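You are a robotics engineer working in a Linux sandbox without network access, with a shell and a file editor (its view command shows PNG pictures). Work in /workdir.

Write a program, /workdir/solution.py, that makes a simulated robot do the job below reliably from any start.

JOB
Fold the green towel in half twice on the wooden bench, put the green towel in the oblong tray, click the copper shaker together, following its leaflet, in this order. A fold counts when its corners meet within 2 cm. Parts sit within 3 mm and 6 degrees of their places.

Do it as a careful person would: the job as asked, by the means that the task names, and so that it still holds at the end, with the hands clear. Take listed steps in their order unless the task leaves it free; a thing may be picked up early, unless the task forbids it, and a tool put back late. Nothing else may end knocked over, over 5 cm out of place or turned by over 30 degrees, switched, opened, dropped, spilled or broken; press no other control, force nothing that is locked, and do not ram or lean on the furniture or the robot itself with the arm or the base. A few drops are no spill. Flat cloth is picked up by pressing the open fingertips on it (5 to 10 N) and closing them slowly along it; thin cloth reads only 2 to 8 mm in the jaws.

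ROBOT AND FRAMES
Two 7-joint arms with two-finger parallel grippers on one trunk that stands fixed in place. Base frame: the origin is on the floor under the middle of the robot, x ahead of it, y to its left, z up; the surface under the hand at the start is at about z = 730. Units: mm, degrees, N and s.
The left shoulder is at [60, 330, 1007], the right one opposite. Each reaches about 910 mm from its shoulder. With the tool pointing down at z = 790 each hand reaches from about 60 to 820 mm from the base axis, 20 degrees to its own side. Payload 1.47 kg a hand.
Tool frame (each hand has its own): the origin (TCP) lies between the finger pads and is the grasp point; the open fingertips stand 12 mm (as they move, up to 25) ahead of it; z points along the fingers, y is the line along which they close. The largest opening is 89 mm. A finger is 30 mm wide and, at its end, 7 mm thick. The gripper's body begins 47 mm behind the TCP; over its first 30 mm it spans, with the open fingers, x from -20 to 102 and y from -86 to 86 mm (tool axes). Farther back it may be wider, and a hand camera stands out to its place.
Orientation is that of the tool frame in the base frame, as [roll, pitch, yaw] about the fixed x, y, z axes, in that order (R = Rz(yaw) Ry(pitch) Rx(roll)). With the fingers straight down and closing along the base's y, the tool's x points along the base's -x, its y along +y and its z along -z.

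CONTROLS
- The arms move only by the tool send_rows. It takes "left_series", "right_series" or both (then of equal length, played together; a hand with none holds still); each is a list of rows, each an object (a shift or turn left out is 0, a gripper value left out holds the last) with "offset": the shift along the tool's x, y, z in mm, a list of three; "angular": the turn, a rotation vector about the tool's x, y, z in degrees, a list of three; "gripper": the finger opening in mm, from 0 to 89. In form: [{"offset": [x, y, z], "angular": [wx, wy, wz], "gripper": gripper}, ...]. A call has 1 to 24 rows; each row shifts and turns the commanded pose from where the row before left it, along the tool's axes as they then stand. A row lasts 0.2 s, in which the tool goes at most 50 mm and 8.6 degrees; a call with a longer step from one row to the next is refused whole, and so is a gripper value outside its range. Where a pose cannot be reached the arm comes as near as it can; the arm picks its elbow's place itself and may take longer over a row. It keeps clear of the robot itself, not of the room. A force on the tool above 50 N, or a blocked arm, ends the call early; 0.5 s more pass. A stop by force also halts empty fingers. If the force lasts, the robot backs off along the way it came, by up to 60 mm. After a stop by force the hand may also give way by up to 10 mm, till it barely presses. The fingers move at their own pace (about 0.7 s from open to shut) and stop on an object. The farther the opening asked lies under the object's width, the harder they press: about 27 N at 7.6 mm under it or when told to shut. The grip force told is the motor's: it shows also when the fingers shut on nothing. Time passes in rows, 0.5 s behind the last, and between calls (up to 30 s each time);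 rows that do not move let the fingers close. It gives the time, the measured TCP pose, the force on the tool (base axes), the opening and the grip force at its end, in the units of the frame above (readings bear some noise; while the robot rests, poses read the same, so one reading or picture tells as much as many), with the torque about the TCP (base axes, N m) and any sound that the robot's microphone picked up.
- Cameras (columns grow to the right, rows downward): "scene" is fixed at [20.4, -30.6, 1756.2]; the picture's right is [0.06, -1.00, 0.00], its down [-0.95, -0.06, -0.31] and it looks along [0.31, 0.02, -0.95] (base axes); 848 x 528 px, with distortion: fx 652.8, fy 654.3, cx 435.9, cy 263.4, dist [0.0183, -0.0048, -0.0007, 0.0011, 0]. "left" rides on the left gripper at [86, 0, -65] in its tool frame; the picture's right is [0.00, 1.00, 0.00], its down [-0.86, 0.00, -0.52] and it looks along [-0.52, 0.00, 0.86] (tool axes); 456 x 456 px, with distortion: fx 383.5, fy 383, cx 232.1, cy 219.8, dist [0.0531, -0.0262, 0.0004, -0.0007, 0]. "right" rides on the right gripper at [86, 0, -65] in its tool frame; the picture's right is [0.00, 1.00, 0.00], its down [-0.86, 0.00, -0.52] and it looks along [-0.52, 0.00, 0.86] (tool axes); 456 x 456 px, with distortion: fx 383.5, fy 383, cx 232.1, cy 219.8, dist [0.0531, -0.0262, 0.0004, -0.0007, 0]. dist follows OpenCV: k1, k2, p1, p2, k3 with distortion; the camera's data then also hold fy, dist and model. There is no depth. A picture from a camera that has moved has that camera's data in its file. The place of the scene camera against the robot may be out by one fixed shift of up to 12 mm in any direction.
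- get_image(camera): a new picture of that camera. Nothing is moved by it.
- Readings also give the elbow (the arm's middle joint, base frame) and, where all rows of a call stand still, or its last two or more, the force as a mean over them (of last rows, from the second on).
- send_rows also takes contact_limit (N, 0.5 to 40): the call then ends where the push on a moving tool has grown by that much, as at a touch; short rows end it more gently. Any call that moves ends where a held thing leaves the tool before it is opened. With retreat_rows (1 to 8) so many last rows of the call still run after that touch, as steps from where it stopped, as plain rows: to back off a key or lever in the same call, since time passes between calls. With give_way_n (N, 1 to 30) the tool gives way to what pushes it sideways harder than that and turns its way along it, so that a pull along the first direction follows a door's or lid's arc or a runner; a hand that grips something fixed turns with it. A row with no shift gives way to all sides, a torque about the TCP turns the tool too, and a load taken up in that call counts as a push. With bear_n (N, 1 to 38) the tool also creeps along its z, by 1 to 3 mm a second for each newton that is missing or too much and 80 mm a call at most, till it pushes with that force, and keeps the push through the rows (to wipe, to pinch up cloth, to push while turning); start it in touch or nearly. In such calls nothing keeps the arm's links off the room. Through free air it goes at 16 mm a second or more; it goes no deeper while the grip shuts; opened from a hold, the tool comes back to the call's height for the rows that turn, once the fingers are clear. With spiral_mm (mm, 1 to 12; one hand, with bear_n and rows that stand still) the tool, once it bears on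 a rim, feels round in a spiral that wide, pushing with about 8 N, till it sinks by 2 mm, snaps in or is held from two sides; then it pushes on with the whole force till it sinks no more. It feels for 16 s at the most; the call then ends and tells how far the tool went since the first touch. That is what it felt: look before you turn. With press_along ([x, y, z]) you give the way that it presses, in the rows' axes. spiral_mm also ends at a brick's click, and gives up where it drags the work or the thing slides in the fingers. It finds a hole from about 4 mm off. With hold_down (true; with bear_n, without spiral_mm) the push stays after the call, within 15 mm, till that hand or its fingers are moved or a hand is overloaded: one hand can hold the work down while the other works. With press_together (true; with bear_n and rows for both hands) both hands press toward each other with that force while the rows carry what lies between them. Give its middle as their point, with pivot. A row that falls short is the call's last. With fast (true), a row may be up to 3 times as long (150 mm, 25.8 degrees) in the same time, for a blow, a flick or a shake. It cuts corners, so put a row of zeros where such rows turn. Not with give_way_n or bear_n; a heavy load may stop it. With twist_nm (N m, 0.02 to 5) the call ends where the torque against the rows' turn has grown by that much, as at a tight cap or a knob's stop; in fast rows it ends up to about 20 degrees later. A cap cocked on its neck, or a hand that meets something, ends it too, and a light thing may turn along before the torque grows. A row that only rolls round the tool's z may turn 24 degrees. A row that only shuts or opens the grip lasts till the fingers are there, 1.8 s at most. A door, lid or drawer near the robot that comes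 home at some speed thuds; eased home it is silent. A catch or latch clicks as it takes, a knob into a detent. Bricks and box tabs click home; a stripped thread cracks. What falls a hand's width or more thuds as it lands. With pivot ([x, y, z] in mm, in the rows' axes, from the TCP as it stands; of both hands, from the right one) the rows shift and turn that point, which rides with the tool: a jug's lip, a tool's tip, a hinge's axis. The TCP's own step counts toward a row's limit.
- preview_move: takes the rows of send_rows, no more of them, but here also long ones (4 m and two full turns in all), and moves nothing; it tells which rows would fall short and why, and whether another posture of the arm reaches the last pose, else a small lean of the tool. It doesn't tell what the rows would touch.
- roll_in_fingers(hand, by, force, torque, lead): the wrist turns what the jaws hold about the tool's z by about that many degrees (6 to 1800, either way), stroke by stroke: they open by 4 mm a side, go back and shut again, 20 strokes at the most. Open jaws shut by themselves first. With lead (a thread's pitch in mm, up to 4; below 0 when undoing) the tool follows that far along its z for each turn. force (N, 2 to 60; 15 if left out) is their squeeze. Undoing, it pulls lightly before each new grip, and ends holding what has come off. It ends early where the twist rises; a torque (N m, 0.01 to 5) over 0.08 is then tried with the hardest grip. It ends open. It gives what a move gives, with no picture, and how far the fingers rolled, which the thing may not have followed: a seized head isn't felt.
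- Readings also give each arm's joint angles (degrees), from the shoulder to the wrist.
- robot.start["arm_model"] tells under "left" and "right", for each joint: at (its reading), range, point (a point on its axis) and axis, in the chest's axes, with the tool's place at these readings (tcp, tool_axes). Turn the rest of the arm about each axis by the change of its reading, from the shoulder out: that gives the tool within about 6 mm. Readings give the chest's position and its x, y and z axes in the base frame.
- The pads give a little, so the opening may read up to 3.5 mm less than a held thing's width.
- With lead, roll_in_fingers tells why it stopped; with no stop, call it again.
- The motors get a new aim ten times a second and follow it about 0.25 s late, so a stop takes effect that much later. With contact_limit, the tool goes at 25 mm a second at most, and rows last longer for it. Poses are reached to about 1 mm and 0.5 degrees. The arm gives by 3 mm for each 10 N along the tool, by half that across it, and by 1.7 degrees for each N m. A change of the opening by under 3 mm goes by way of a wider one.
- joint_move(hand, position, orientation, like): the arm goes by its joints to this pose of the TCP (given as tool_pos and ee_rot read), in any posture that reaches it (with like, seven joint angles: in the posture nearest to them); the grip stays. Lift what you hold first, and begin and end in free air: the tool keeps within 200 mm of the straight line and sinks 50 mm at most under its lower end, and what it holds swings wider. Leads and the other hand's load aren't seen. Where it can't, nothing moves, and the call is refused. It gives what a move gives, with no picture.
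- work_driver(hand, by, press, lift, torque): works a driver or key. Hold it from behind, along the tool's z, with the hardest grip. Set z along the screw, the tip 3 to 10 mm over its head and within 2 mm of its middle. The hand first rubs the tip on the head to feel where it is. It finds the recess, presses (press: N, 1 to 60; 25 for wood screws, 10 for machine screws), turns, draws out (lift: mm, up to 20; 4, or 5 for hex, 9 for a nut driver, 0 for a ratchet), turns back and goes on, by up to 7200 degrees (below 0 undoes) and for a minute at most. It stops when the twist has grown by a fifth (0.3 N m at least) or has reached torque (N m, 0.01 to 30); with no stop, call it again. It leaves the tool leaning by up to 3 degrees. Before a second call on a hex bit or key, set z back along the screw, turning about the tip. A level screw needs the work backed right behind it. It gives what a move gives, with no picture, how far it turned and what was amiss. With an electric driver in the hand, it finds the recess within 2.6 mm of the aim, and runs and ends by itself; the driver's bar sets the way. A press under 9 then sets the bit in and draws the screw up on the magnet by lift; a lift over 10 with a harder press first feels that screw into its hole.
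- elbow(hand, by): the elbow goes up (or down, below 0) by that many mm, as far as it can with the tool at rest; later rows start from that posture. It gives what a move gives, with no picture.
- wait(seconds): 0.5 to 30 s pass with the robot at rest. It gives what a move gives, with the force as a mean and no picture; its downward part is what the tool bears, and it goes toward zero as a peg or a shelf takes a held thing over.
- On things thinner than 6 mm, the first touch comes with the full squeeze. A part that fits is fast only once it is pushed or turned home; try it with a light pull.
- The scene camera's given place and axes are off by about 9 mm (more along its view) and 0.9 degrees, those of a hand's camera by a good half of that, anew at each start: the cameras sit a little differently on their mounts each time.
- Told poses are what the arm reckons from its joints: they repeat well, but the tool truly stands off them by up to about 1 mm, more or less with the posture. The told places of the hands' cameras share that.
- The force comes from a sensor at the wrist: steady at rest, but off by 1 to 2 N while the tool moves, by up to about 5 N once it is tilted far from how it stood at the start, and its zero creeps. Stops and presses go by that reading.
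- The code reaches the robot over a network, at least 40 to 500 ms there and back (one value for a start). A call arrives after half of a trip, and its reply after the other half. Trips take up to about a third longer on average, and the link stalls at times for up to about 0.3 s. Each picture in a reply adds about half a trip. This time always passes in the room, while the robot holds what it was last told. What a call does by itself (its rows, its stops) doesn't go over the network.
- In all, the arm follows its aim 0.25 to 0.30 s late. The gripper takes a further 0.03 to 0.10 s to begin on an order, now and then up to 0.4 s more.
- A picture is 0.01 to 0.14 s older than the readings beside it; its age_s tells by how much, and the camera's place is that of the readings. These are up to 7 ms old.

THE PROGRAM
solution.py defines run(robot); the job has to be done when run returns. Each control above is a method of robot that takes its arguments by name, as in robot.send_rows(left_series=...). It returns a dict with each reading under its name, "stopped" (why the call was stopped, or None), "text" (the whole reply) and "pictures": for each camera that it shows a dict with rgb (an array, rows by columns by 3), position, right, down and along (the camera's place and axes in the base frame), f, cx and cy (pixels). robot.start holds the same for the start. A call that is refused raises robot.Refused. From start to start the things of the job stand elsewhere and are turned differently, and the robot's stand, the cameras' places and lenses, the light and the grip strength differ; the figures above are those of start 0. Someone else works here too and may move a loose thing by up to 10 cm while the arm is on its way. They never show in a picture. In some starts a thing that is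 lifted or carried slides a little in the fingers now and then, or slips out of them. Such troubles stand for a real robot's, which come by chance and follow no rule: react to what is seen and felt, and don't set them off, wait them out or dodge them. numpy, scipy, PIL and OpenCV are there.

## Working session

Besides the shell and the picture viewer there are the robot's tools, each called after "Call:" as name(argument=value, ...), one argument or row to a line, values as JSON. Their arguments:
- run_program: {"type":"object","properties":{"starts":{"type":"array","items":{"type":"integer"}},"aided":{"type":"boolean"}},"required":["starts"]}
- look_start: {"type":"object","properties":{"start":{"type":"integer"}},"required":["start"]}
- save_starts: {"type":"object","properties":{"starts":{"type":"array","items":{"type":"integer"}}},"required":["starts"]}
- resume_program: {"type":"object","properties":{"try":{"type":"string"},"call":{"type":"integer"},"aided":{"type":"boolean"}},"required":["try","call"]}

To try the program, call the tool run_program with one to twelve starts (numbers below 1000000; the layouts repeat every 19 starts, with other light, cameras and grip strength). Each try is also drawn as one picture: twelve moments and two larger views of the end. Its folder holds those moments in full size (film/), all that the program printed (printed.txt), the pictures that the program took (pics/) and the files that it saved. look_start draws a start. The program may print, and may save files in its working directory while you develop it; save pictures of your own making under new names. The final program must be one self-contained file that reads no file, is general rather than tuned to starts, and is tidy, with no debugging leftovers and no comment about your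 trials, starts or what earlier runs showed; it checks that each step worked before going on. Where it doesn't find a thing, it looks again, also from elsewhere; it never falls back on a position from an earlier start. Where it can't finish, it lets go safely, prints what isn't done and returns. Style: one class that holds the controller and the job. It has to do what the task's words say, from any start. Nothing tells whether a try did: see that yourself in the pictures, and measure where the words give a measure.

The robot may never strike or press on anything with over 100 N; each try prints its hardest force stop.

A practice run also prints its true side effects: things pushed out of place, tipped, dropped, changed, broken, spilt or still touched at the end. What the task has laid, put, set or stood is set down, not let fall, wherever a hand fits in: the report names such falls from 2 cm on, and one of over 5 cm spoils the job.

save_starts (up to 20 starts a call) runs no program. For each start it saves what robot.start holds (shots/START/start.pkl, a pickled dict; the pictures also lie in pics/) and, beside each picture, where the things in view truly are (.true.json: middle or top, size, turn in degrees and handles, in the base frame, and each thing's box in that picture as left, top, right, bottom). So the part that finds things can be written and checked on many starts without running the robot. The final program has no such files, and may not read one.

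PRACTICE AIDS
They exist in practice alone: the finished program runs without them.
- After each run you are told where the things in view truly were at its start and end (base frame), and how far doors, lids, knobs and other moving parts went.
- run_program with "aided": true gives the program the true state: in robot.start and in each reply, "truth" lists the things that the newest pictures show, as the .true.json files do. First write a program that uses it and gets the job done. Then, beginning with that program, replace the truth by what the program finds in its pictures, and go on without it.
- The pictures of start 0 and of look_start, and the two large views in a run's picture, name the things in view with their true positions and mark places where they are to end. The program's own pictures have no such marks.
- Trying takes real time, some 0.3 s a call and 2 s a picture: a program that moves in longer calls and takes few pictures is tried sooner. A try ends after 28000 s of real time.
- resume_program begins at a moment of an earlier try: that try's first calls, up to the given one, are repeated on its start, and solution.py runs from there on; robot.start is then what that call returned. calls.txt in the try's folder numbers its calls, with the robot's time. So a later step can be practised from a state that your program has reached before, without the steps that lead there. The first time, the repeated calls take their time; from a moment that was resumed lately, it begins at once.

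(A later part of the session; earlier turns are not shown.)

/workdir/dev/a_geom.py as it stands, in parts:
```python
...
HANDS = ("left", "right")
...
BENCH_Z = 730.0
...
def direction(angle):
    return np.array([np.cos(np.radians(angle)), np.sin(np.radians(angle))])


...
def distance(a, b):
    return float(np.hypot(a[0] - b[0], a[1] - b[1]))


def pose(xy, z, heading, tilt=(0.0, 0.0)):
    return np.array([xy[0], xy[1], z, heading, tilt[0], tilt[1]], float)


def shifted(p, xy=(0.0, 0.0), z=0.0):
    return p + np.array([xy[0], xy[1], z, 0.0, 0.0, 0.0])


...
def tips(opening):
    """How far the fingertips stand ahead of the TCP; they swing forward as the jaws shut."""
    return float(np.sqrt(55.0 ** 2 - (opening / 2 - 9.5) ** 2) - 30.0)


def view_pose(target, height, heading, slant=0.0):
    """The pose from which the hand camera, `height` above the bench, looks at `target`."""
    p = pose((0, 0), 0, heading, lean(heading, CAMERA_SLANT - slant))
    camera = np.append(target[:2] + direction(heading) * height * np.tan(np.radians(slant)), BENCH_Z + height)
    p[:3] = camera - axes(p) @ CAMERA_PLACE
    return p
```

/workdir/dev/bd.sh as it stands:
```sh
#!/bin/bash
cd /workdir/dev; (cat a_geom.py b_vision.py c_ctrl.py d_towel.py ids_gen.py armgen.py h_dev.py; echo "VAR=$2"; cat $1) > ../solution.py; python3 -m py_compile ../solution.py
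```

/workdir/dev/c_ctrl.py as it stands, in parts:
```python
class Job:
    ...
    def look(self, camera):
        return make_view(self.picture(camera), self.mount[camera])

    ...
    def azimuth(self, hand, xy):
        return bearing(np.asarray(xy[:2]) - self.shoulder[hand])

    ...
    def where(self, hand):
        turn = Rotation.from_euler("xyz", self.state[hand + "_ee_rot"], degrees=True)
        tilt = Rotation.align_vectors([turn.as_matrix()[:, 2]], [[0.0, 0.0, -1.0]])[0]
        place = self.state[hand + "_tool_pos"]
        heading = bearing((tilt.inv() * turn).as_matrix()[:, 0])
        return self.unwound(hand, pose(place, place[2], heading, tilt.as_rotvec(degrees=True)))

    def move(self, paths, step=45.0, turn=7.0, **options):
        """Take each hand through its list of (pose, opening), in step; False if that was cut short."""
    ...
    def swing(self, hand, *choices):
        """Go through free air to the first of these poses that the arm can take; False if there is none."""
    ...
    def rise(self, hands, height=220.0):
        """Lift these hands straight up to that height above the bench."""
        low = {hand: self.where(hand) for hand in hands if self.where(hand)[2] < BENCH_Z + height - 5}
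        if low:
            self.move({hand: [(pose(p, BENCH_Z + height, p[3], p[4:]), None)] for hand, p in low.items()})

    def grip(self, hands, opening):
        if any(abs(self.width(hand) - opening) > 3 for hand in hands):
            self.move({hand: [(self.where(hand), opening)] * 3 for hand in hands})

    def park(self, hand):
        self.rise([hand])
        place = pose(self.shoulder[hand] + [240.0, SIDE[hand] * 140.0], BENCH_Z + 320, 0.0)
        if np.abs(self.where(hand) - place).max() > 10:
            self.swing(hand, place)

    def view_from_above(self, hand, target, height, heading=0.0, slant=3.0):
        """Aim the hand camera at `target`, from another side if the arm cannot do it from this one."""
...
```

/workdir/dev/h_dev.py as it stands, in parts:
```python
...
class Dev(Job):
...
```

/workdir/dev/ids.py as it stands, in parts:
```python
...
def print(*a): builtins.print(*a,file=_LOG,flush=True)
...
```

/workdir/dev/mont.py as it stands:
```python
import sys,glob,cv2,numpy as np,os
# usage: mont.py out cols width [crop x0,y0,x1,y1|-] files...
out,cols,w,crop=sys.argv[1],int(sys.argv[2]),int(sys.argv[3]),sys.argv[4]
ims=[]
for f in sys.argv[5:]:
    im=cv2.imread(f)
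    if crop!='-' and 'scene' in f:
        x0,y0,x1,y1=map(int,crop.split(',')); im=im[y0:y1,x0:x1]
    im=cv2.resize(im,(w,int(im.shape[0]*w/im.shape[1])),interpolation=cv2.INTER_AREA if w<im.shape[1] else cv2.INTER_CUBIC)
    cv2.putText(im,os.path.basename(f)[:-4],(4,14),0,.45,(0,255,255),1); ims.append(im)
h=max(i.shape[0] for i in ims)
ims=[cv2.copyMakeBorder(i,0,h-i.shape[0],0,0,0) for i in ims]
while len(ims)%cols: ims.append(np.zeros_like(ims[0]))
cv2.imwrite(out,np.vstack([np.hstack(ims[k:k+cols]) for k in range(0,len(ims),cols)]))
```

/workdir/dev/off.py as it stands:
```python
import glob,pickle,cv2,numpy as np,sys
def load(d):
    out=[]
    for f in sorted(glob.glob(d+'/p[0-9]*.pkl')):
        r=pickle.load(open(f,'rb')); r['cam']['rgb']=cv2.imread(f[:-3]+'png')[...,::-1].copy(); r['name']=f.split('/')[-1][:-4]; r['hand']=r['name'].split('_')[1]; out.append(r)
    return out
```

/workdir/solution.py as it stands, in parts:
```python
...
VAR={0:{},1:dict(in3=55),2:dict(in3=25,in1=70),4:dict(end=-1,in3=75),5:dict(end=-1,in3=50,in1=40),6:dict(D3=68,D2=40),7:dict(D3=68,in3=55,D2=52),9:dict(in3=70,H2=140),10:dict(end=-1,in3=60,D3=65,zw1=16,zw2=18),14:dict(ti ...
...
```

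```bash
cd /workdir && ls runs | tr '\n' ' '; ls runs/006_start0; python3 -c "
import json
t=json.load(open('shots/0/pics/000_scene.true.json')) if __import__('os').path.exists('shots/0/pics/000_scene.true.json') else None
print(t if t is None else '')
import glob
print(glob.glob('shots/0/**',recursive=True))
"; python3 - <<'E'
import sys; sys.path.insert(0,'/workdir/dev')
from off import load
R=load('/workdir/runs/006_start0')
for r in R: print(r['name'], list(r.keys()), r.get('tag'))
for k,v in R[-1]['truth'].items(): print(k,{a:b for a,b in v.items() if a not in('name','box')})
E
```

```text
002_start14 003_start1 003_start14 005_start1 005_start14 005_start2 005_start5 006_start0 006_start10 006_start11 006_start12 007_start11 007_start16 007_start2 007_start4 007_start5 007_start9 008_start1 008_start14 008_start2 008_start4 008_start5 008_start9 009_start1 010_start4 011_start1 012_start4 013_start1 014_start4 015_start1 016_start4 017_start1 018_start4 019_start0 019_start1 019_start10 019_start14 019_start15 019_start16 019_start2 019_start4 019_start5 019_start6 019_start7 019_start9 calls.txt
film
film.png
log.txt
p001_scene.pkl
p001_scene.png
p002_left.pkl
p002_left.png
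p003_left.pkl
p003_left.png
p004_left.pkl
p004_left.png
p005_left.pkl
p005_left.png
p006_left.pkl
p006_left.png
p007_left.pkl
p007_left.png
p008_right.pkl
p008_right.png
p009_right.pkl
p009_right.png
p010_right.pkl
p010_right.png
p011_right.pkl
p011_right.png
p012_right.pkl
p012_right.png
p013_right.pkl
p013_right.png
p014_right.pkl
p014_right.png
p015_right.pkl
p015_right.png
p016_right.pkl
p016_right.png
p017_right.pkl
p017_right.png
p018_right.pkl
p018_right.png
p019_right.pkl
p019_right.png
pics
printed.txt
solution.py

['shots/0/', 'shots/0/start.pkl', 'shots/0/pics', 'shots/0/pics/000_scene.png', 'shots/0/pics/000_left.json', 'shots/0/pics/000_left.png', 'shots/0/pics/000_scene.json', 'shots/0/pics/000_scene.true.json', 'shots/0/pics/000_right.true.json', 'shots/0/pics/000_right.png', 'shots/0/pics/000_left.true.json', 'shots/0/pics/000_right.json']
p001_scene ['cam', 'state', 'truth', 'tag', 'name', 'hand'] park
p002_left ['cam', 'state', 'truth', 'tag', 'name', 'hand'] cal
p003_left ['cam', 'state', 'truth', 'tag', 'name', 'hand'] cal
p004_left ['cam', 'state', 'truth', 'tag', 'name', 'hand'] cal
p005_left ['cam', 'state', 'truth', 'tag', 'name', 'hand'] cal
p006_left ['cam', 'state', 'truth', 'tag', 'name', 'hand'] cal
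p007_left ['cam', 'state', 'truth', 'tag', 'name', 'hand'] survey
p008_right ['cam', 'state', 'truth', 'tag', 'name', 'hand'] cal
p009_right ['cam', 'state', 'truth', 'tag', 'name', 'hand'] cal
p010_right ['cam', 'state', 'truth', 'tag', 'name', 'hand'] cal
p011_right ['cam', 'state', 'truth', 'tag', 'name', 'hand'] cal
p012_right ['cam', 'state', 'truth', 'tag', 'name', 'hand'] cal
p013_right ['cam', 'state', 'truth', 'tag', 'name', 'hand'] survey
p014_right ['cam', 'state', 'truth', 'tag', 'name', 'hand'] survey
p015_right ['cam', 'state', 'truth', 'tag', 'name', 'hand'] shaker boot
p016_right ['cam', 'state', 'truth', 'tag', 'name', 'hand'] shaker tin
p017_right ['cam', 'state', 'truth', 'tag', 'name', 'hand'] strainer
p018_right ['cam', 'state', 'truth', 'tag', 'name', 'hand'] shaker dome
p019_right ['cam', 'state', 'truth', 'tag', 'name', 'hand'] shaker cap
green towel {'centre': [405.0, 29.0, 731.0], 'corners': [[262.0, 247.0, 731.0], [254.0, -176.0, 731.0], [554.0, -179.0, 732.0], [563.0, 244.0, 731.0]], 'top_z': 732.0, 'own_corners': [[563.0, 244.0, 731.0], [262.0, 247.0, 731.0], [254.0, -176.0, 731.0], [554.0, -179.0, 732.0]], 'lies_open': 1.0}
wooden bench {'top': [499.0, -251.0, 730.0], 'size': [1477.0, 580.0], 'yaw': 90.0}
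tray {'top': [375.0, 375.0, 734.0], 'size': [194.0, 259.0], 'yaw': -90.0}
shaker boot {'centre': [414.0, -257.0, 739.0], 'size': [58.0, 58.0, 18.0], 'yaw': 8.0, 'tilt': 0, 'foot_top_z': [730.0, 748.0]}
shaker tin {'centre': [443.0, -345.0, 774.0], 'size': [58.0, 57.0, 88.0], 'yaw': -84.0, 'tilt': 0, 'foot_top_z': [730.0, 818.0]}
strainer {'centre': [294.0, -267.0, 737.0], 'size': [58.0, 58.0, 14.0], 'yaw': 77.0, 'tilt': 0, 'foot_top_z': [730.0, 743.0]}
shaker dome {'centre': [514.0, -225.0, 751.0], 'size': [64.0, 64.0, 43.0], 'yaw': 74.0, 'tilt': 0, 'foot_top_z': [730.0, 773.0]}
shaker cap {'centre': [264.0, -369.0, 739.0], 'size': [34.0, 34.0, 19.0], 'yaw': -141.0, 'tilt': 0, 'foot_top_z': [730.0, 749.0]}
brandy {'centre': [562.0, -430.0, 739.0], 'size': [66.0, 33.0, 19.0], 'yaw': -90.0, 'tilt': 0, 'foot_top_z': [730.0, 749.0]}
blue box left front ear {'centre': [494.0, -504.0, 731.0], 'handles': [[484.0, -481.0, 731.0]], 'moves': 'turns', 'axis': [1.0, 0.0, 0.0], 'pivot': [494.0, -533.0, 731.0], 'now': -0.0, 'shut_open': [90.0, 0.0]}
blue box inner wall {'centre': [378.0, -451.0, 731.0], 'handles': [[378.0, -435.0, 731.0]], 'moves': 'turns', 'axis': [1.0, 0.0, 0.0], 'pivot': [378.0, -475.0, 731.0], 'now': 0.0, 'shut_open': [90.0, 0.0]}
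curacao {'centre': [562.0, -535.0, 739.0], 'size': [66.0, 33.0, 19.0], 'yaw': -90.0, 'tilt': 0, 'foot_top_z': [730.0, 749.0]}
blue box wall top {'centre': [378.0, -478.0, 731.0], 'moves': 'turns', 'axis': [1.0, 0.0, 0.0], 'pivot': [378.0, -482.0, 731.0], 'now': -0.0, 'shut_open': [90.0, 0.0]}
blue box front wall {'centre': [378.0, -505.0, 731.0], 'moves': 'turns', 'axis': [1.0, 0.0, 0.0], 'pivot': [378.0, -530.0, 731.0], 'now': -0.0, 'shut_open': [90.0, 0.0]}
blue box left side {'centre': [494.0, -616.0, 731.0], 'moves': 'turns', 'axis': [0.0, -1.0, 0.0], 'pivot': [470.0, -616.0, 731.0], 'now': 0.0, 'shut_open': [90.0, 0.0]}
shaker leaflet {'centre': [702.0, -170.0, 863.0], 'size': [420.0, 193.0, 265.0], 'yaw': -90.0, 'tilt': 0, 'foot_top_z': [730.0, 995.0]}
ring handle {'centre': [355.0, 580.0, 760.0], 'size': [45.0, 22.0, 60.0], 'yaw': 90.0, 'tilt': 0, 'foot_top_z': [730.0, 790.0]}
oblong tray {'centre': [375.0, 375.0, 740.0], 'size': [200.0, 265.0, 20.0], 'yaw': -90.0, 'tilt': 0, 'foot_top_z': [730.0, 750.0]}
green shot cup {'centre': [440.0, 580.0, 758.0], 'size': [43.0, 43.0, 56.0], 'yaw': 90.0, 'tilt': 0, 'foot_top_z': [730.0, 786.0]}
blue box right front ear {'centre': [263.0, -504.0, 731.0], 'handles': [[267.0, -481.0, 731.0]], 'moves': 'turns', 'axis': [1.0, 0.0, 0.0], 'pivot': [262.0, -533.0, 731.0], 'now': -0.0, 'shut_open': [90.0, 0.0]}
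blue box right side {'centre': [263.0, -616.0, 731.0], 'moves': 'turns', 'axis': [0.0, 1.0, 0.0], 'pivot': [287.0, -616.0, 731.0], 'now': 0.0, 'shut_open': [90.0, 0.0]}
blue box {'centre': [378.0, -616.0, 731.0], 'size': [183.0, 173.0, 3.0], 'yaw': -180.0, 'tilt': 0, 'foot_top_z': [730.0, 733.0]}
cover ring {'centre': [355.0, 655.0, 736.0], 'size': [26.0, 25.0, 12.0], 'yaw': 90.0, 'tilt': 0, 'foot_top_z': [730.0, 742.0]}
blue shot cup {'centre': [440.0, 655.0, 758.0], 'size': [43.0, 43.0, 56.0], 'yaw': 90.0, 'tilt': 0, 'foot_top_z': [730.0, 786.0]}
yellow shot cup {'centre': [520.0, 580.0, 758.0], 'size': [43.0, 43.0, 56.0], 'yaw': 90.0, 'tilt': 0, 'foot_top_z': [730.0, 786.0]}
foot collar {'centre': [355.0, 730.0, 745.0], 'size': [38.0, 36.0, 30.0], 'yaw': 90.0, 'tilt': 0, 'foot_top_z': [730.0, 760.0]}
red shot cup {'centre': [520.0, 655.0, 758.0], 'size': [43.0, 43.0, 56.0], 'yaw': 90.0, 'tilt': 0, 'foot_top_z': [730.0, 786.0]}
```

```bash
cd /workdir && d=runs/006_start0; e=runs/006_start11; python3 dev/mont.py my/a.png 4 400 - $d/p01[345679]_right.png $d/p018_right.png $e/p013_right.png
```

```text
(no output)
```

View /workdir/my/a.png

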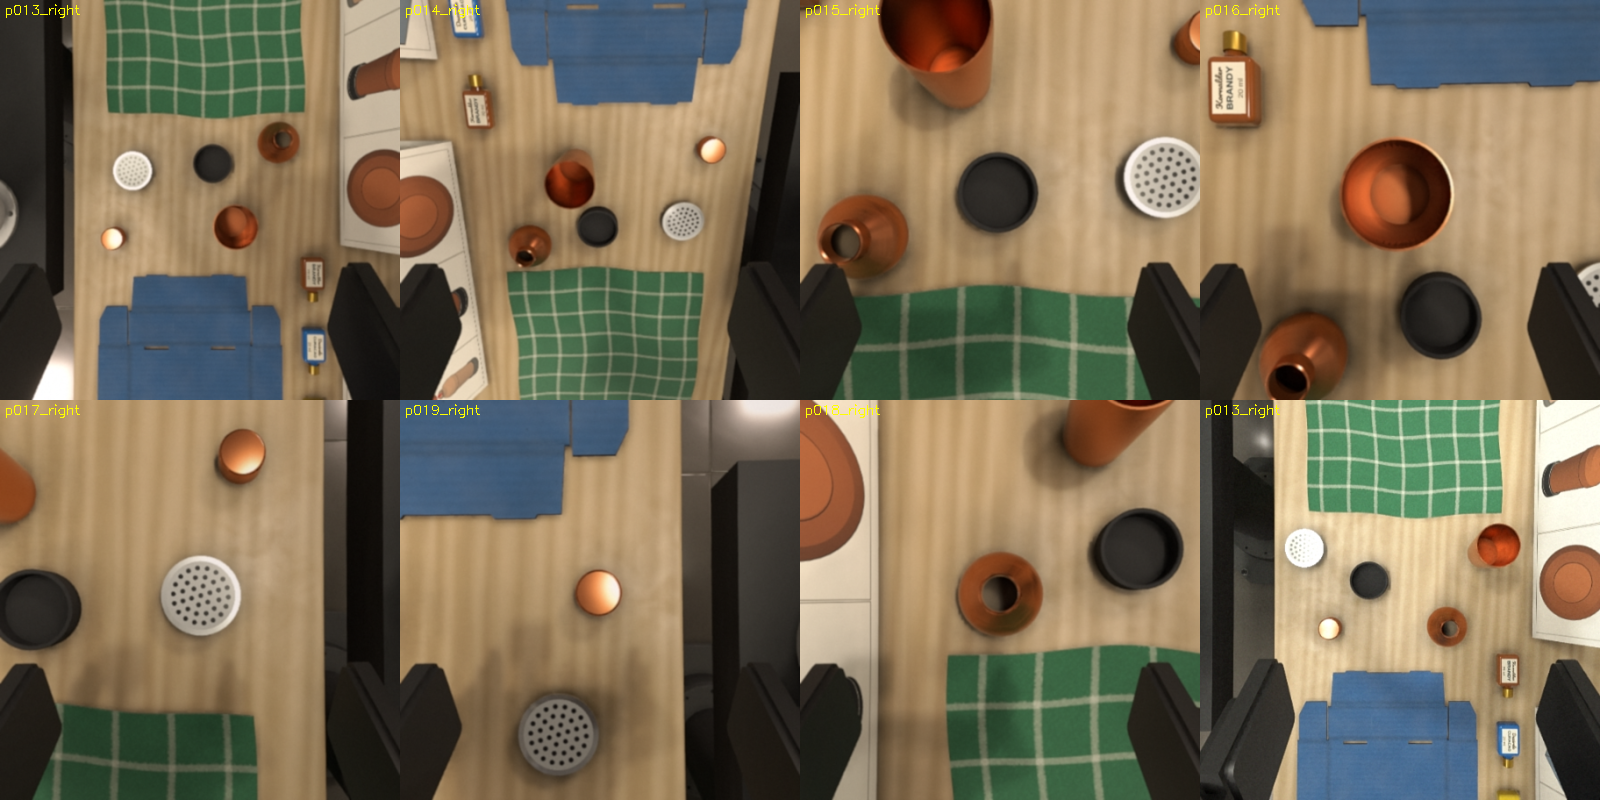

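```bash
cd /workdir/dev && cat > g1.py <<'E'
NAMES=dict(boot='shaker boot',tin='shaker tin',strainer='strainer',dome='shaker dome',cap='shaker cap')
SZ=dict(boot=(58,18),tin=(58,88),strainer=(58,14),dome=(64,43),cap=(34,19))
def pt(s,tag,*ns):
    print('  parts',tag,[(n,s.truth[NAMES[n]]['centre'][:2],s.truth[NAMES[n]]['foot_top_z'],s.truth[NAMES[n]]['tilt']) for n in ns])
def run(robot):
    s=Dev(robot); k=s.k; h='right'
    V=dict(tipz=dict(tin=60,strainer=7,dome=2,cap=3),F=20,side=0); V.update(VAR.get(k,{})); print(k,V)
    s.rise(HANDS,330); s.park('right'); s.park('left'); s.look('scene')
    XY=lambda n:np.array(s.truth[NAMES[n]]['centre'][:2])
    if V['side']:
        for n in SZ:
            out=s.azimuth(h,XY(n))
            s.swing(h,*[view_pose(XY(n),140,a,55) for a in (90,70,110,130)]); s.look(h); s.rise([h])
    base='boot'
    for n in ('tin','strainer','dome','cap'):
        d,H=SZ[n]; s.view_from_above(h,(XY(n)+XY(base))/2,400); xy=XY(n)
        others=[(XY(m),SZ[m][0]/2) for m in SZ if m!=n]
        out=s.azimuth(h,xy)
        hd=max(np.arange(out-90,out+90,10),key=lambda a:min(distance(xy+l*direction(a+90)*60,o)-r for o,r in others for l in(1,-1)))
        z=BENCH_Z+V['tipz'][n]+tips(d); op=min(d+20,89)
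        s.swing(h,pose(xy,BENCH_Z+220,hd)); s.move({h:[(pose(xy,z+50,hd),op),(pose(xy,z+10,hd),op),(pose(xy,z,hd),op)]},step=30)
        s.move({h:[(s.where(h),d+4),(s.where(h),d-10),(s.where(h),d-10)]}); pt(s,'gripped',n)
        top=s.truth[NAMES[base]]['foot_top_z'][1]; t=XY(base); up=z-BENCH_Z
        s.move({h:[(pose(xy,z+20,hd),None),(pose(xy,max(top,820)+up+30,hd),None),(pose(t,max(top,820)+up+30,hd),None),(pose(t,top+up+6,hd),None)]},step=25); pt(s,'above',n,base); s.look(h)
        s.move({h:[(pose(t,top+up-20,hd),None)]},step=2,contact_limit=5); pt(s,'touch',n,base)
        s.move({h:[(s.where(h),None)]*10},bear_n=V['F'],spiral_mm=5); pt(s,'pressed',n,base); s.look(h)
        s.move({h:[(shifted(s.where(h),z=12),None)]},step=3); pt(s,'pulled',n,base)
        s.move({h:[(shifted(s.where(h),z=-14),None)]},step=2,contact_limit=4)
        s.grip([h],op); s.rise([h],250); pt(s,'DONE',n,base)
        base=n
    s.swing(h,*[view_pose(XY(n),190,a,50)+[0,0,50,0,0,0] for a in (90,70,110,130)]); s.look(h)
E
./bd.sh g1.py "{0:dict(side=1),4:dict(F=30)}"
```

```text
(no output)
```

Call:
run_program(
  starts=[0,4],
  aided=true,
)

```text
start 0: the program ran to its end; ended at 174 s after 80 calls; force stops 0; side effects: none; picture: runs/020_start0/film.png
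truly, at the start (base frame, mm): green towel middle [405.0, 29.0, 731.0], its own corners [[563.0, 244.0, 731.0], [262.0, 247.0, 731.0], [254.0, -176.0, 731.0], [554.0, -179.0, 732.0]], 100% lying open; wooden bench top [499.0, -251.0, 730.0], turned 90.0 degrees; tray top [375.0, 375.0, 734.0], turned -90.0 degrees; shaker boot middle [414.0, -257.0, 739.0], turned 8.0 degrees; shaker tin middle [443.0, -345.0, 774.0], turned -84.0 degrees; strainer middle [294.0, -267.0, 737.0], turned 77.0 degrees; shaker dome middle [514.0, -225.0, 751.0], turned 74.0 degrees; shaker cap middle [264.0, -369.0, 739.0], turned -141.0 degrees; brandy middle [562.0, -430.0, 739.0], turned -90.0 degrees; blue box left front ear middle [494.0, -504.0, 731.0], turned to -0.0 degrees (shut 90.0, open 0.0); blue box inner wall middle [378.0, -451.0, 731.0], turned to 0.0 degrees (shut 90.0, open 0.0); curacao middle [562.0, -535.0, 739.0], turned -90.0 degrees; blue box wall top middle [378.0, -478.0, 731.0], turned to -0.0 degrees (shut 90.0, open 0.0); blue box front wall middle [378.0, -505.0, 731.0], turned to -0.0 degrees (shut 90.0, open 0.0); blue box left side middle [494.0, -616.0, 731.0], turned to 0.0 degrees (shut 90.0, open 0.0); shaker leaflet middle [702.0, -170.0, 863.0], turned -90.0 degrees
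truly, at the end (base frame, mm): green towel middle [405.0, 29.0, 731.0], its own corners [[563.0, 244.0, 731.0], [262.0, 247.0, 731.0], [254.0, -176.0, 731.0], [554.0, -179.0, 732.0]], 100% lying open; wooden bench top [499.0, -251.0, 730.0], turned 90.0 degrees; tray top [375.0, 375.0, 734.0], turned -90.0 degrees; shaker boot middle [415.0, -254.0, 739.0], turned 7.0 degrees; shaker tin middle [415.0, -254.0, 778.0], turned -76.0 degrees; shaker dome middle [415.0, -254.0, 833.0], turned 76.0 degrees; shaker cap middle [415.0, -254.0, 854.0], turned -134.0 degrees; shaker leaflet middle [702.0, -170.0, 863.0], turned -90.0 degrees; ring handle middle [355.0, 580.0, 760.0], turned 90.0 degrees; oblong tray middle [375.0, 375.0, 740.0], turned -90.0 degrees; green shot cup middle [440.0, 580.0, 758.0], turned 90.0 degrees; cover ring middle [355.0, 655.0, 736.0], turned 90.0 degrees; blue shot cup middle [440.0, 655.0, 758.0], turned 90.0 degrees; blue box inner wall middle [378.0, -451.0, 731.0], turned to 0.0 degrees (shut 90.0, open 0.0); yellow shot cup middle [520.0, 580.0, 758.0], turned 90.0 degrees; brandy middle [562.0, -430.0, 739.0], turned -90.0 degrees
truly, parts that move: blue box left front ear turns from 90 (shut) to 0 (open) degrees: -0 at the start, -0 to -0 on the way, -0 at the end; blue box inner wall turns from 90 (shut) to 0 (open) degrees: 0 at the start, 0 to 0 on the way, 0 at the end; blue box wall top turns from 90 (shut) to 0 (open) degrees: -0 at the start, -0 to -0 on the way, -0 at the end; blue box front wall turns from 90 (shut) to 0 (open) degrees: -0 at the start, -0 to -0 on the way, -0 at the end; blue box left side turns from 90 (shut) to 0 (open) degrees: 0 at the start, 0 to 0 on the way, 0 at the end; blue box right front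 ear turns from 90 (shut) to 0 (open) degrees: -0 at the start, -0 to -0 on the way, -0 at the end; blue box right side turns from 90 (shut) to 0 (open) degrees: 0 at the start, 0 to 0 on the way, 0 at the end

start 4: the program ran to its end; ended at 159 s after 65 calls; force stops 0; side effects: none; picture: runs/020_start4/film.png
truly, at the start (base frame, mm): green towel middle [455.0, 29.0, 731.0], its own corners [[613.0, 244.0, 731.0], [312.0, 247.0, 731.0], [304.0, -176.0, 731.0], [604.0, -179.0, 732.0]], 100% lying open; wooden bench top [549.0, -251.0, 730.0], turned 90.0 degrees; shaker boot middle [462.0, -243.0, 739.0], turned 174.0 degrees; shaker tin middle [525.0, -385.0, 774.0], turned 73.0 degrees; strainer middle [342.0, -294.0, 737.0], turned 156.0 degrees; shaker dome middle [570.0, -266.0, 751.0], turned 119.0 degrees; shaker cap middle [361.0, -215.0, 739.0], turned -96.0 degrees; shaker leaflet middle [737.0, -161.0, 863.0], turned -89.0 degrees; blue box inner wall middle [428.0, -451.0, 731.0], turned to 0.0 degrees (shut 90.0, open 0.0); blue box wall top middle [428.0, -478.0, 731.0], turned to -0.0 degrees (shut 90.0, open 0.0); blue box front wall middle [428.0, -505.0, 731.0], turned to -0.0 degrees (shut 90.0, open 0.0); blue box left front ear middle [544.0, -504.0, 731.0], turned to -0.0 degrees (shut 90.0, open 0.0); brandy middle [612.0, -430.0, 739.0], turned -90.0 degrees; curacao middle [612.0, -535.0, 739.0], turned -90.0 degrees; blue box right front ear middle [313.0, -504.0, 731.0], turned to -0.0 degrees (shut 90.0, open 0.0); blue box middle [428.0, -616.0, 731.0], turned -180.0 degrees
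truly, at the end (base frame, mm): green towel middle [455.0, 29.0, 731.0], its own corners [[613.0, 244.0, 731.0], [312.0, 247.0, 731.0], [304.0, -176.0, 731.0], [604.0, -179.0, 732.0]], 100% lying open; wooden bench top [549.0, -251.0, 730.0], turned 90.0 degrees; tray top [427.0, 360.0, 734.0], turned -93.0 degrees; shaker boot middle [480.0, -253.0, 739.0], turned 177.0 degrees; shaker tin middle [481.0, -253.0, 778.0], turned 73.0 degrees; shaker dome middle [481.0, -253.0, 833.0], turned 114.0 degrees; shaker cap middle [482.0, -252.0, 854.0], turned -96.0 degrees; shaker leaflet middle [737.0, -161.0, 863.0], turned -89.0 degrees; ring handle middle [405.0, 580.0, 760.0], turned 90.0 degrees; oblong tray middle [427.0, 360.0, 740.0], turned -93.0 degrees; green shot cup middle [490.0, 580.0, 758.0], turned 90.0 degrees; brandy middle [612.0, -430.0, 739.0], turned -90.0 degrees; blue box inner wall middle [428.0, -451.0, 731.0], turned to 0.0 degrees (shut 90.0, open 0.0); blue box wall top middle [428.0, -478.0, 731.0], turned to -0.0 degrees (shut 90.0, open 0.0); yellow shot cup middle [570.0, 580.0, 758.0], turned 90.0 degrees; blue box left front ear middle [544.0, -504.0, 731.0], turned to -0.0 degrees (shut 90.0, open 0.0)
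truly, parts that move: blue box inner wall turns from 90 (shut) to 0 (open) degrees: 0 at the start, 0 to 0 on the way, 0 at the end; blue box wall top turns from 90 (shut) to 0 (open) degrees: -0 at the start, -0 to -0 on the way, -0 at the end; blue box front wall turns from 90 (shut) to 0 (open) degrees: -0 at the start, -0 to -0 on the way, -0 at the end; blue box left front ear turns from 90 (shut) to 0 (open) degrees: -0 at the start, -0 to -0 on the way, -0 at the end; blue box right front ear turns from 90 (shut) to 0 (open) degrees: -0 at the start, -0 to -0 on the way, -0 at the end; blue box left side turns from 90 (shut) to 0 (open) degrees: 0 at the start, 0 to 0 on the way, 0 at the end; blue box right side turns from 90 (shut) to 0 (open) degrees: 0 at the start, 0 to 0 on the way, 0 at the end
```

```bash
cd /workdir && for k in 0 4; do grep -E "parts|\[run|!!" runs/020_start$k/log.txt | grep -v joint_move | sed -E "s/\.0\b//g; s/J\[[^]]*\]//g; s/, /,/g; s/\[run<[a-z_<>]*\]//" | cut -c1-330; done; python3 dev/mont.py my/a.png 4 400 - runs/020_start0/p00[2-6]_right.png runs/020_start0/p019_right.png runs/020_start0/p01[25]_right.png
```

```text
#23   t=33.2 r [443,-345.9,811.7] [-82,0,0] F[0.2,0.2,-0.2] w78 g0  M[-0.03,0.03,-0.01]
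#24   t=35.4 r [443,-345.9,811.9] [-82,0,0] F[0.4,0.1,0] w56.4 g22.1  M[-0.02,-0.01,-0.01]
  parts gripped [('tin',[442,-345],[730,818],0)]
#25   t=39 r [413.8,-256.1,835] [-82,0,0] F[-0.5,0.1,-1.1] w56.4 g22  M[-0.01,-0.07,0]
  parts above [('tin',[413,-256],[753,841],0),('boot',[414,-257],[730,748],0)]
#27   t=42.7 r [414.9,-257.2,816] [-82,0,0] F[0.2,-0.3,0.2] w56.4 g21.9  M[-0.02,-0.04,-0.02]
    !! stopped in row 13 (right hand): the force on the tool changed by as much as was asked; the commanded pose now lies on the row's line,as far along as the tool got
  parts touch [('tin',[413,-257],[734,822],1),('boot',[414,-257],[730,748],0)]
#28  B t=53.4 r [412.3,-258.4,805.2] [-82,0,1] F[-0.3,-0.2,1.8] w56 g26.1  M[0.04,-0.01,-0.01]
    !! the right tool went since the first touch: [-2.5,-1,-10.4] / stopped in row 10 (right hand): it sank and bears again,or is held from two sides; the commanded pose is now the measured one
  parts pressed [('tin',[412,-258],[734,822],0),('boot',[412,-258],[730,748],0)]
#30   t=55.6 r [412.9,-258.5,817.3] [-82,0,1] F[-0.2,0.1,-1.2] w56 g26.4  M[-0.03,-0.03,-0.01]
  parts pulled [('tin',[412,-258],[746,834],0),('boot',[412,-258],[730,748],0)]
#31   t=58.1 r [412.5,-258.8,805.3] [-82,0,1] F[-0.1,-0.1,0.1] w56 g25.9  M[0.01,0,0]
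    !! stopped in row 8 (right hand): the force on the tool changed by as much as was asked; the commanded pose now lies on the row's line,as far along as the tool got
  parts DONE [('tin',[412,-258],[734,822],0),('boot',[412,-258],[730,748],0)]
#38   t=69.9 r [294.3,-267.4,758.1] [35,0,0] F[-0.3,-0.1,0] w77.6 g0  M[0,-0.05,0]
#39   t=71.9 r [294.4,-266.4,758.1] [35,0,0] F[0.2,0.1,0.7] w57.2 g21.6  M[-0.01,0.04,0]
  parts gripped [('strainer',[293,-266],[730,744],0)]
#40   t=75 r [412.4,-258.4,856.6] [35,0,0] F[-0.4,0.3,0] w57.2 g22  M[-0.05,-0.05,0]
  parts above [('strainer',[411,-258],[828,842],0),('tin',[412,-258],[734,822],0)]
#42   t=78.1 r [413,-258.3,844] [35,0,0] F[-0.2,-0.2,1.4] w57.2 g22.2  M[-0.02,-0.05,-0.01]
    !! stopped in row 10 (right hand): the force on the tool changed by as much as was asked; the commanded pose now lies on the row's line,as far along as the tool got
  parts touch [('strainer',[412,-258],[815,829],0),('tin',[412,-258],[734,822],0)]
#43  B t=95.5 r [415.9,-255.7,843.9] [33,0,0] F[-3,0.3,6.9] w57.2 g21.9  M[0.16,0.15,0.04]
    !! the right tool went since the first touch: [2.9,2.7,0.4]
  parts pressed [('strainer',[415,-255],[816,829],0),('tin',[413,-256],[733,823],1)]
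#45   t=97.7 r [416.1,-256,853] [33,0,0] F[0,0.1,-0.2] w57.2 g22.4  M[-0.02,0,-0.01]
  parts pulled [('strainer',[415,-255],[825,838],0),('tin',[413,-256],[734,822],0)]
#46   t=99.9 r [416.2,-255.8,844.3] [33,0,0] F[-0.3,-0.3,0.5] w57.2 g22.4  M[0.01,0.03,-0.01]
    !! stopped in row 8 (right hand): the force on the tool changed by as much as was asked; the commanded pose now lies on the row's line,as far along as the tool got
  parts DONE [('strainer',[414,-257],[810,823],0),('tin',[414,-256],[734,822],0)]
#53   t=111.1 r [513.3,-225.3,752.1] [13,0,0] F[0.4,-0.3,0.1] w84 g0  M[0.04,0.05,0]
#54   t=112.9 r [513.3,-225.3,752.6] [13,0,0] F[0.3,0,0.6] w63.2 g22.6  M[0.01,0.06,0]
  parts gripped [('dome',[514,-224],[730,773],0)]
#55   t=116.1 r [414.4,-255.9,851.2] [13,0,0] F[0.2,-0.4,-0.8] w63.2 g22.9  M[0.05,0.04,-0.01]
  parts above [('dome',[415,-255],[828,872],1),('strainer',[414,-257],[810,823],0)]
#57   t=118.5 r [414.5,-256.7,844.6] [13,0,0] F[0.2,0.1,-0.2] w62.8 g21.8  M[-0.03,0.04,-0.01]
    !! stopped in row 7 (right hand): the force on the tool changed by as much as was asked; the commanded pose now lies on the row's line,as far along as the tool got
  parts touch [('dome',[416,-255],[820,869],4),('strainer',[414,-256],[810,823],0)]
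#58  B t=121.6 r [415.3,-256.7,828] [14,0,0] F[0,-0.3,1] w62.4 g26.2  M[0,0.03,0]
    !! the right tool went since the first touch: [0.1,-0.3,-6.4] / heard: snap / stopped in row 10 (right hand): it sank and bears again,or is held from two sides; the commanded pose is now the measured one
  parts pressed [('dome',[415,-256],[812,855],0),('strainer',[415,-256],[810,824],0)]
#60   t=123.8 r [414.9,-256.4,839.6] [14,0,0] F[0.3,-0.2,-1.9] w62.4 g26.1  M[0.03,0.05,-0.01]
  parts pulled [('dome',[414,-256],[823,867],0),('strainer',[415,-256],[821,835],0)]
#61   t=126.4 r [415.7,-256.8,828.3] [14,0,0] F[-0.1,0,0.5] w62.4 g26  M[-0.02,0.01,-0.01]
    !! stopped in row 8 (right hand): the force on the tool changed by as much as was asked; the commanded pose now lies on the row's line,as far along as the tool got
  parts DONE [('dome',[415,-256],[812,855],0),('strainer',[415,-256],[810,823],0)]
#68   t=138.1 r [263.8,-369.4,756.9] [39,0,0] F[0.2,0.4,0.1] w54 g0.1  M[-0.06,0.03,-0.01]
#69   t=139.9 r [264,-369.6,757.2] [39,0,0] F[0,0.3,0.2] w33.6 g23.8  M[-0.04,0,0]
  parts gripped [('cap',[264,-368],[730,749],0)]
#70   t=143.9 r [415.8,-255,889.5] [40,0,0] F[0.2,-0.3,-0.3] w33.6 g23  M[0.03,0.03,0]
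  parts above [('cap',[416,-254],[862,882],0),('dome',[415,-256],[812,855],0)]
#72   t=147.4 r [414.7,-256,871.7] [39,0,0] F[0.4,-0.5,1.3] w33.6 g23.2  M[-0.01,0.07,-0.01]
    !! stopped in row 12 (right hand): the force on the tool changed by as much as was asked; the commanded pose now lies on the row's line,as far along as the tool got
  parts touch [('cap',[415,-255],[844,863],0),('dome',[415,-255],[812,855],0)]
#73  B t=164.8 r [417.9,-251.1,871.5] [39,0,0] F[-1.3,-1.8,8.2] w33.6 g23.7  M[-0.03,0.03,-0.02]
    !! the right tool went since the first touch: [2.5,4.8,0]
  parts pressed [('cap',[418,-250],[844,864],1),('dome',[417,-251],[811,858],3)]
#75   t=167 r [417.2,-250.7,879.1] [39,0,0] F[0,-0.2,-0.6] w33.6 g24.1  M[-0.03,0.04,-0.01]
  parts pulled [('cap',[417,-250],[852,872],2),('dome',[417,-251],[811,857],2)]
#76   t=169.2 r [417.2,-251.5,871.8] [39,0,0] F[-0.1,-0.6,1.1] w33.6 g23.6  M[-0.03,0.03,-0.01]
    !! stopped in row 7 (right hand): the force on the tool changed by as much as was asked; the commanded pose now lies on the row's line,as far along as the tool got
  parts DONE [('cap',[415,-254],[844,863],0),('dome',[415,-254],[812,855],0)]
#8   t=15.9 r [525,-384.5,811.6] [73,0,0] F[-0.1,0,0.2] w78 g0  M[-0.01,-0.01,0.02]
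#9   t=17.7 r [524.9,-384.5,811.8] [73,0,0] F[0.3,0,0.3] w56.4 g26.7  M[-0.01,0.04,0.02]
  parts gripped [('tin',[526,-385],[730,818],0)]
#10   t=21.8 r [461.5,-243.4,834.8] [73,0,0] F[0.2,0,-0.3] w56.4 g26.2  M[0,0.03,0.01]
  parts above [('tin',[462,-244],[753,841],0),('boot',[462,-243],[730,748],0)]
#12   t=25.4 r [462.1,-243.1,815.9] [73,0,0] F[-0.3,0.4,0.7] w56.4 g26.6  M[-0.08,0.04,0.01]
    !! stopped in row 12 (right hand): the force on the tool changed by as much as was asked; the commanded pose now lies on the row's line,as far along as the tool got
  parts touch [('tin',[463,-244],[734,822],0),('boot',[462,-243],[730,748],0)]
#13  B t=42.7 r [466.5,-246.9,813.7] [75,0,0] F[-1.8,4.2,5.8] w56.4 g27  M[0.09,0.15,-0.02]
    !! the right tool went since the first touch: [4.3,-3.9,-2.1]
  parts pressed [('tin',[467,-247],[733,824],2),('boot',[465,-245],[730,749],1)]
#15   t=44.8 r [466.2,-249.8,821.6] [75,0,0] F[-0.2,0.3,-1] w56.4 g26.6  M[-0.06,-0.01,0.01]
  parts pulled [('tin',[467,-249],[741,832],2),('boot',[466,-248],[730,748],0)]
#16   t=46.9 r [466.6,-249.8,813.7] [75,0,0] F[0.2,0.4,0.3] w56.4 g27  M[-0.07,0.04,0.01]
    !! stopped in row 7 (right hand): the force on the tool changed by as much as was asked; the commanded pose now lies on the row's line,as far along as the tool got
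  parts DONE [('tin',[467,-248],[734,822],0),('boot',[466,-248],[730,748],0)]
#23   t=59.4 r [340.4,-294.2,758.3] [67,0,0] F[0.4,0.2,0.1] w77.6 g0  M[-0.02,0.06,0.01]
#24   t=61.1 r [340.3,-294.2,758.6] [67,0,0] F[0.3,-0.4,0.9] w57.6 g21.7  M[0.04,0.03,0.01]
  parts gripped [('strainer',[342,-294],[730,744],0)]
#25   t=64.5 r [467.5,-247.5,856.3] [67,0,0] F[0.3,0.3,0.1] w57.6 g22.2  M[-0.04,0.04,0.01]
  parts above [('strainer',[468,-247],[827,842],1),('tin',[467,-248],[734,822],0)]
#27   t=67.3 r [466.9,-247.7,842.7] [67,0,0] F[-0.3,0.2,0.2] w57.6 g22.4  M[-0.08,0.03,0.02]
    !! stopped in row 9 (right hand): the force on the tool changed by as much as was asked; the commanded pose now lies on the row's line,as far along as the tool got
  parts touch [('strainer',[468,-247],[814,828],0),('tin',[467,-248],[734,822],0)]
#28  B t=84.7 r [464.9,-250.8,842.1] [66,0,0] F[0.3,1.3,7.4] w57.6 g22.7  M[0.06,0.06,0]
    !! the right tool went since the first touch: [-2.9,-3.6,-0.5]
  parts pressed [('strainer',[466,-250],[813,828],1),('tin',[468,-250],[733,826],4)]
#30   t=86.7 r [462.3,-252.7,848.5] [66,0,0] F[0,0.5,-1.5] w57.6 g22.7  M[-0.07,0.03,0]
  parts pulled [('strainer',[463,-252],[820,834],1),('tin',[471,-253],[735,833],10)]
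#31   t=88.5 r [463.7,-252.6,845.9] [66,0,0] F[1,0.6,0.8] w57.6 g22.4  M[-0.14,0.02,0.01]
    !! stopped in row 5 (right hand): the force on the tool changed by as much as was asked; the commanded pose now lies on the row's line,as far along as the tool got
  parts DONE [('strainer',[477,-253],[810,823],0),('tin',[477,-253],[734,822],0)]
#38   t=99.8 r [570.2,-266.2,753] [-13,0,0] F[0.4,0.3,0.4] w84 g0  M[-0.03,0.05,0]
#39   t=101.5 r [570,-266.3,753.2] [-13,0,0] F[0.3,0.3,0.4] w63.6 g23.2  M[-0.07,0.03,0.01]
  parts gripped [('dome',[570,-266],[730,773],0)]
#40   t=104.5 r [477.5,-253.2,850.3] [-13,0,0] F[0.4,0.5,0] w63.6 g23.4  M[-0.07,0.05,0.01]
  parts above [('dome',[478,-252],[827,871],0),('strainer',[477,-253],[810,823],0)]
#42   t=107.7 r [478,-253.5,834.9] [-13,0,0] F[0.2,0.7,-0.1] w63.6 g23.5  M[-0.14,0.01,0]
    !! heard: snap / stopped in row 11 (right hand): the force on the tool changed by as much as was asked; the commanded pose now lies on the row's line,as far along as the tool got
  parts touch [('dome',[478,-253],[812,855],0),('strainer',[478,-252],[810,824],0)]
#43  B t=119.2 r [479.3,-254.3,807.2] [-10,0,1] F[-0.6,-0.1,1] w61.6 g19  M[-0.07,0.04,0]
    !! the right tool went since the first touch: [0.7,-1,-27.3] / stopped in row 10 (right hand): it sank and bears again,or is held from two sides; the commanded pose is now the measured one
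  parts pressed [('dome',[478,-254],[812,855],0),('strainer',[478,-253],[810,824],0)]
#45   t=121.2 r [479.4,-254.5,818.5] [-10,0,1] F[-0.1,0.6,-2.3] w61.6 g19.3  M[-0.09,0,0.01]
  parts pulled [('dome',[478,-254],[823,866],0),('strainer',[478,-253],[821,835],0)]
#46   t=123.7 r [480.5,-254.3,807.6] [-10,0,1] F[0,0.4,0.5] w61.6 g19.4  M[-0.08,-0.01,0.01]
    !! stopped in row 8 (right hand): the force on the tool changed by as much as was asked; the commanded pose now lies on the row's line,as far along as the tool got
  parts DONE [('dome',[479,-253],[812,855],0),('strainer',[479,-253],[810,823],0)]
#53   t=134.2 r [360.8,-214.4,758.7] [-19,0,-1] F[-1.9,0.9,4.1] w54 g0.2  M[-0.2,-0.49,0.01]
#54   t=135.9 r [361.2,-214,758.7] [-19,0,-1] F[-1.8,0.4,4] w33.1 g22.2  M[-0.18,-0.46,-0.03]
  parts gripped [('cap',[362,-213],[730,749],0)]
#55   t=139.5 r [482.5,-254.7,885.6] [-19,0,1] F[-0.2,0,0.4] w33.1 g22.5  M[0,-0.01,0]
  parts above [('cap',[482,-254],[857,877],2),('dome',[480,-253],[812,855],0)]
#57   t=142.6 r [483.1,-253.8,873.7] [-19,0,0] F[-0.4,0.2,2.1] w33.1 g22.4  M[-0.03,-0.01,0]
    !! stopped in row 10 (right hand): the force on the tool changed by as much as was asked; the commanded pose now lies on the row's line,as far along as the tool got
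  parts touch [('cap',[483,-253],[844,866],5),('dome',[482,-253],[811,856],1)]
#58  B t=148.1 r [482.1,-253.1,864.1] [-19,-1,0] F[-0.7,0.4,2.6] w33.1 g22  M[-0.05,0,0]
    !! the right tool went since the first touch: [-0.1,0.7,-8.6] / stopped in row 10 (right hand): it sank and bears again,or is held from two sides; the commanded pose is now the measured one
  parts pressed [('cap',[482,-252],[843,863],0),('dome',[482,-253],[812,855],0)]
#60   t=150.1 r [482.8,-253.3,875.1] [-19,0,0] F[-0.1,0.1,-0.4] w33.1 g20.9  M[-0.01,-0.01,0.01]
  parts pulled [('cap',[482,-252],[855,874],0),('dome',[481,-253],[812,855],0)]
#61   t=152.7 r [483,-253.2,864.9] [-19,-1,0] F[-0.2,0.4,0.8] w33.1 g21.8  M[-0.07,0.04,0.01]
    !! stopped in row 8 (right hand): the force on the tool changed by as much as was asked; the commanded pose now lies on the row's line,as far along as the tool got
  parts DONE [('cap',[482,-252],[844,863],0),('dome',[481,-253],[812,855],0)]
```

View /workdir/my/a.png

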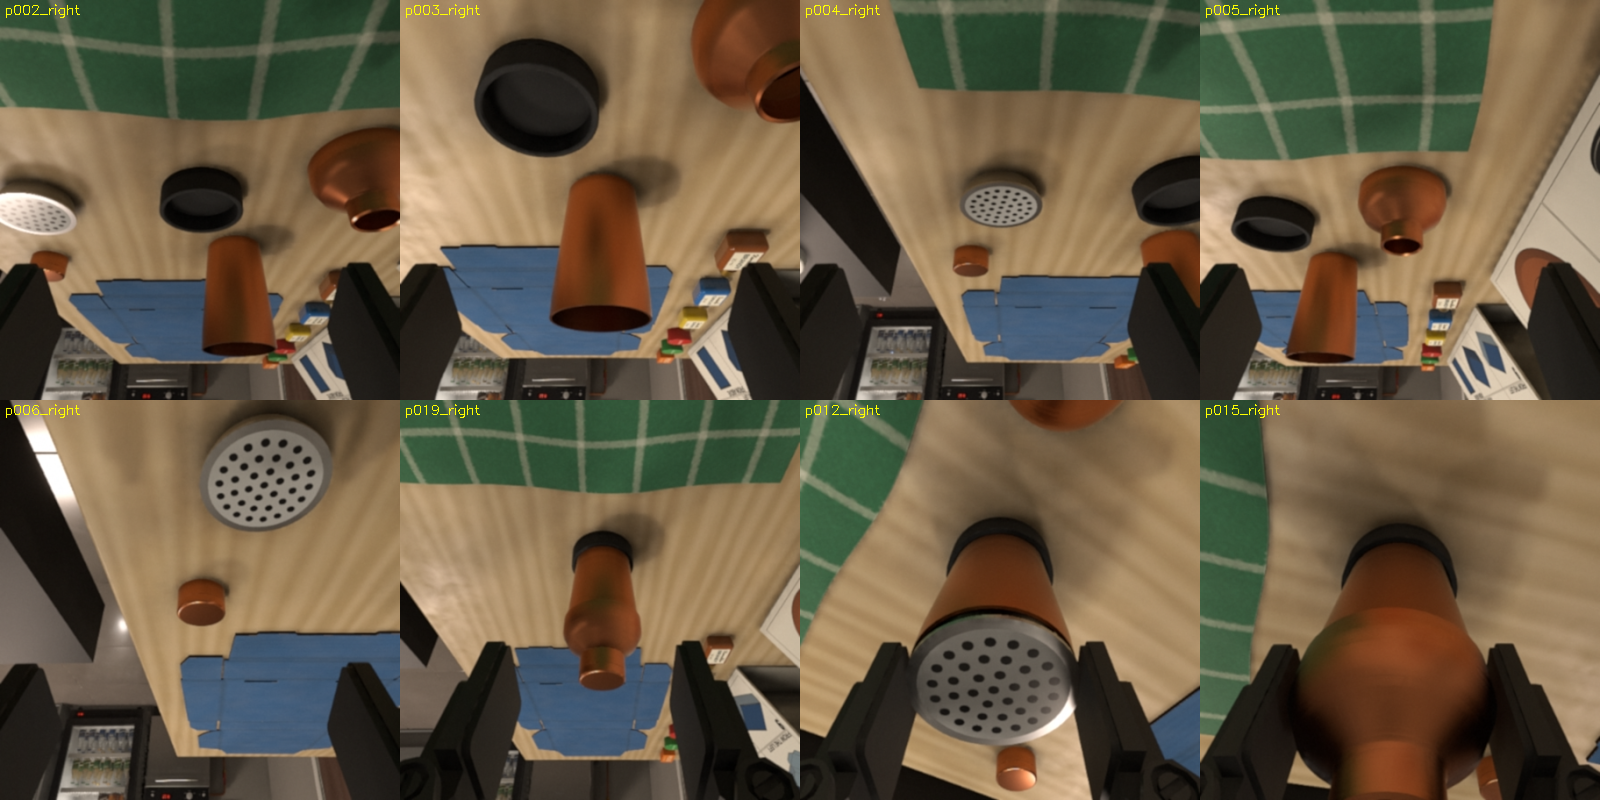

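```bash
cd /workdir && ls my | head -50; python3 -c "
import cv2
im=cv2.imread('runs/020_start0/film.png'); print(im.shape)
h=im.shape[0]; cv2.imwrite('my/a.png',im[int(h*0.55):])"; ls runs/020_start0/film; ls runs/002_start14 runs/003_start14 | head -40
```

```text
a.png
m0.png
m1.png
m2.png
m3.png
m4.png
z.png
(1000, 1280, 3)
00_0s.png
01_8s.png
02_20s.png
03_33s.png
04_53s.png
05_65s.png
06_96s.png
07_109s.png
08_124s.png
09_138s.png
10_165s.png
11_174s.png
runs/002_start14:
calls.txt
film
film.png
pics
printed.txt
solution.py

runs/003_start14:
calls.txt
film
film.png
pics
printed.txt
solution.py
```

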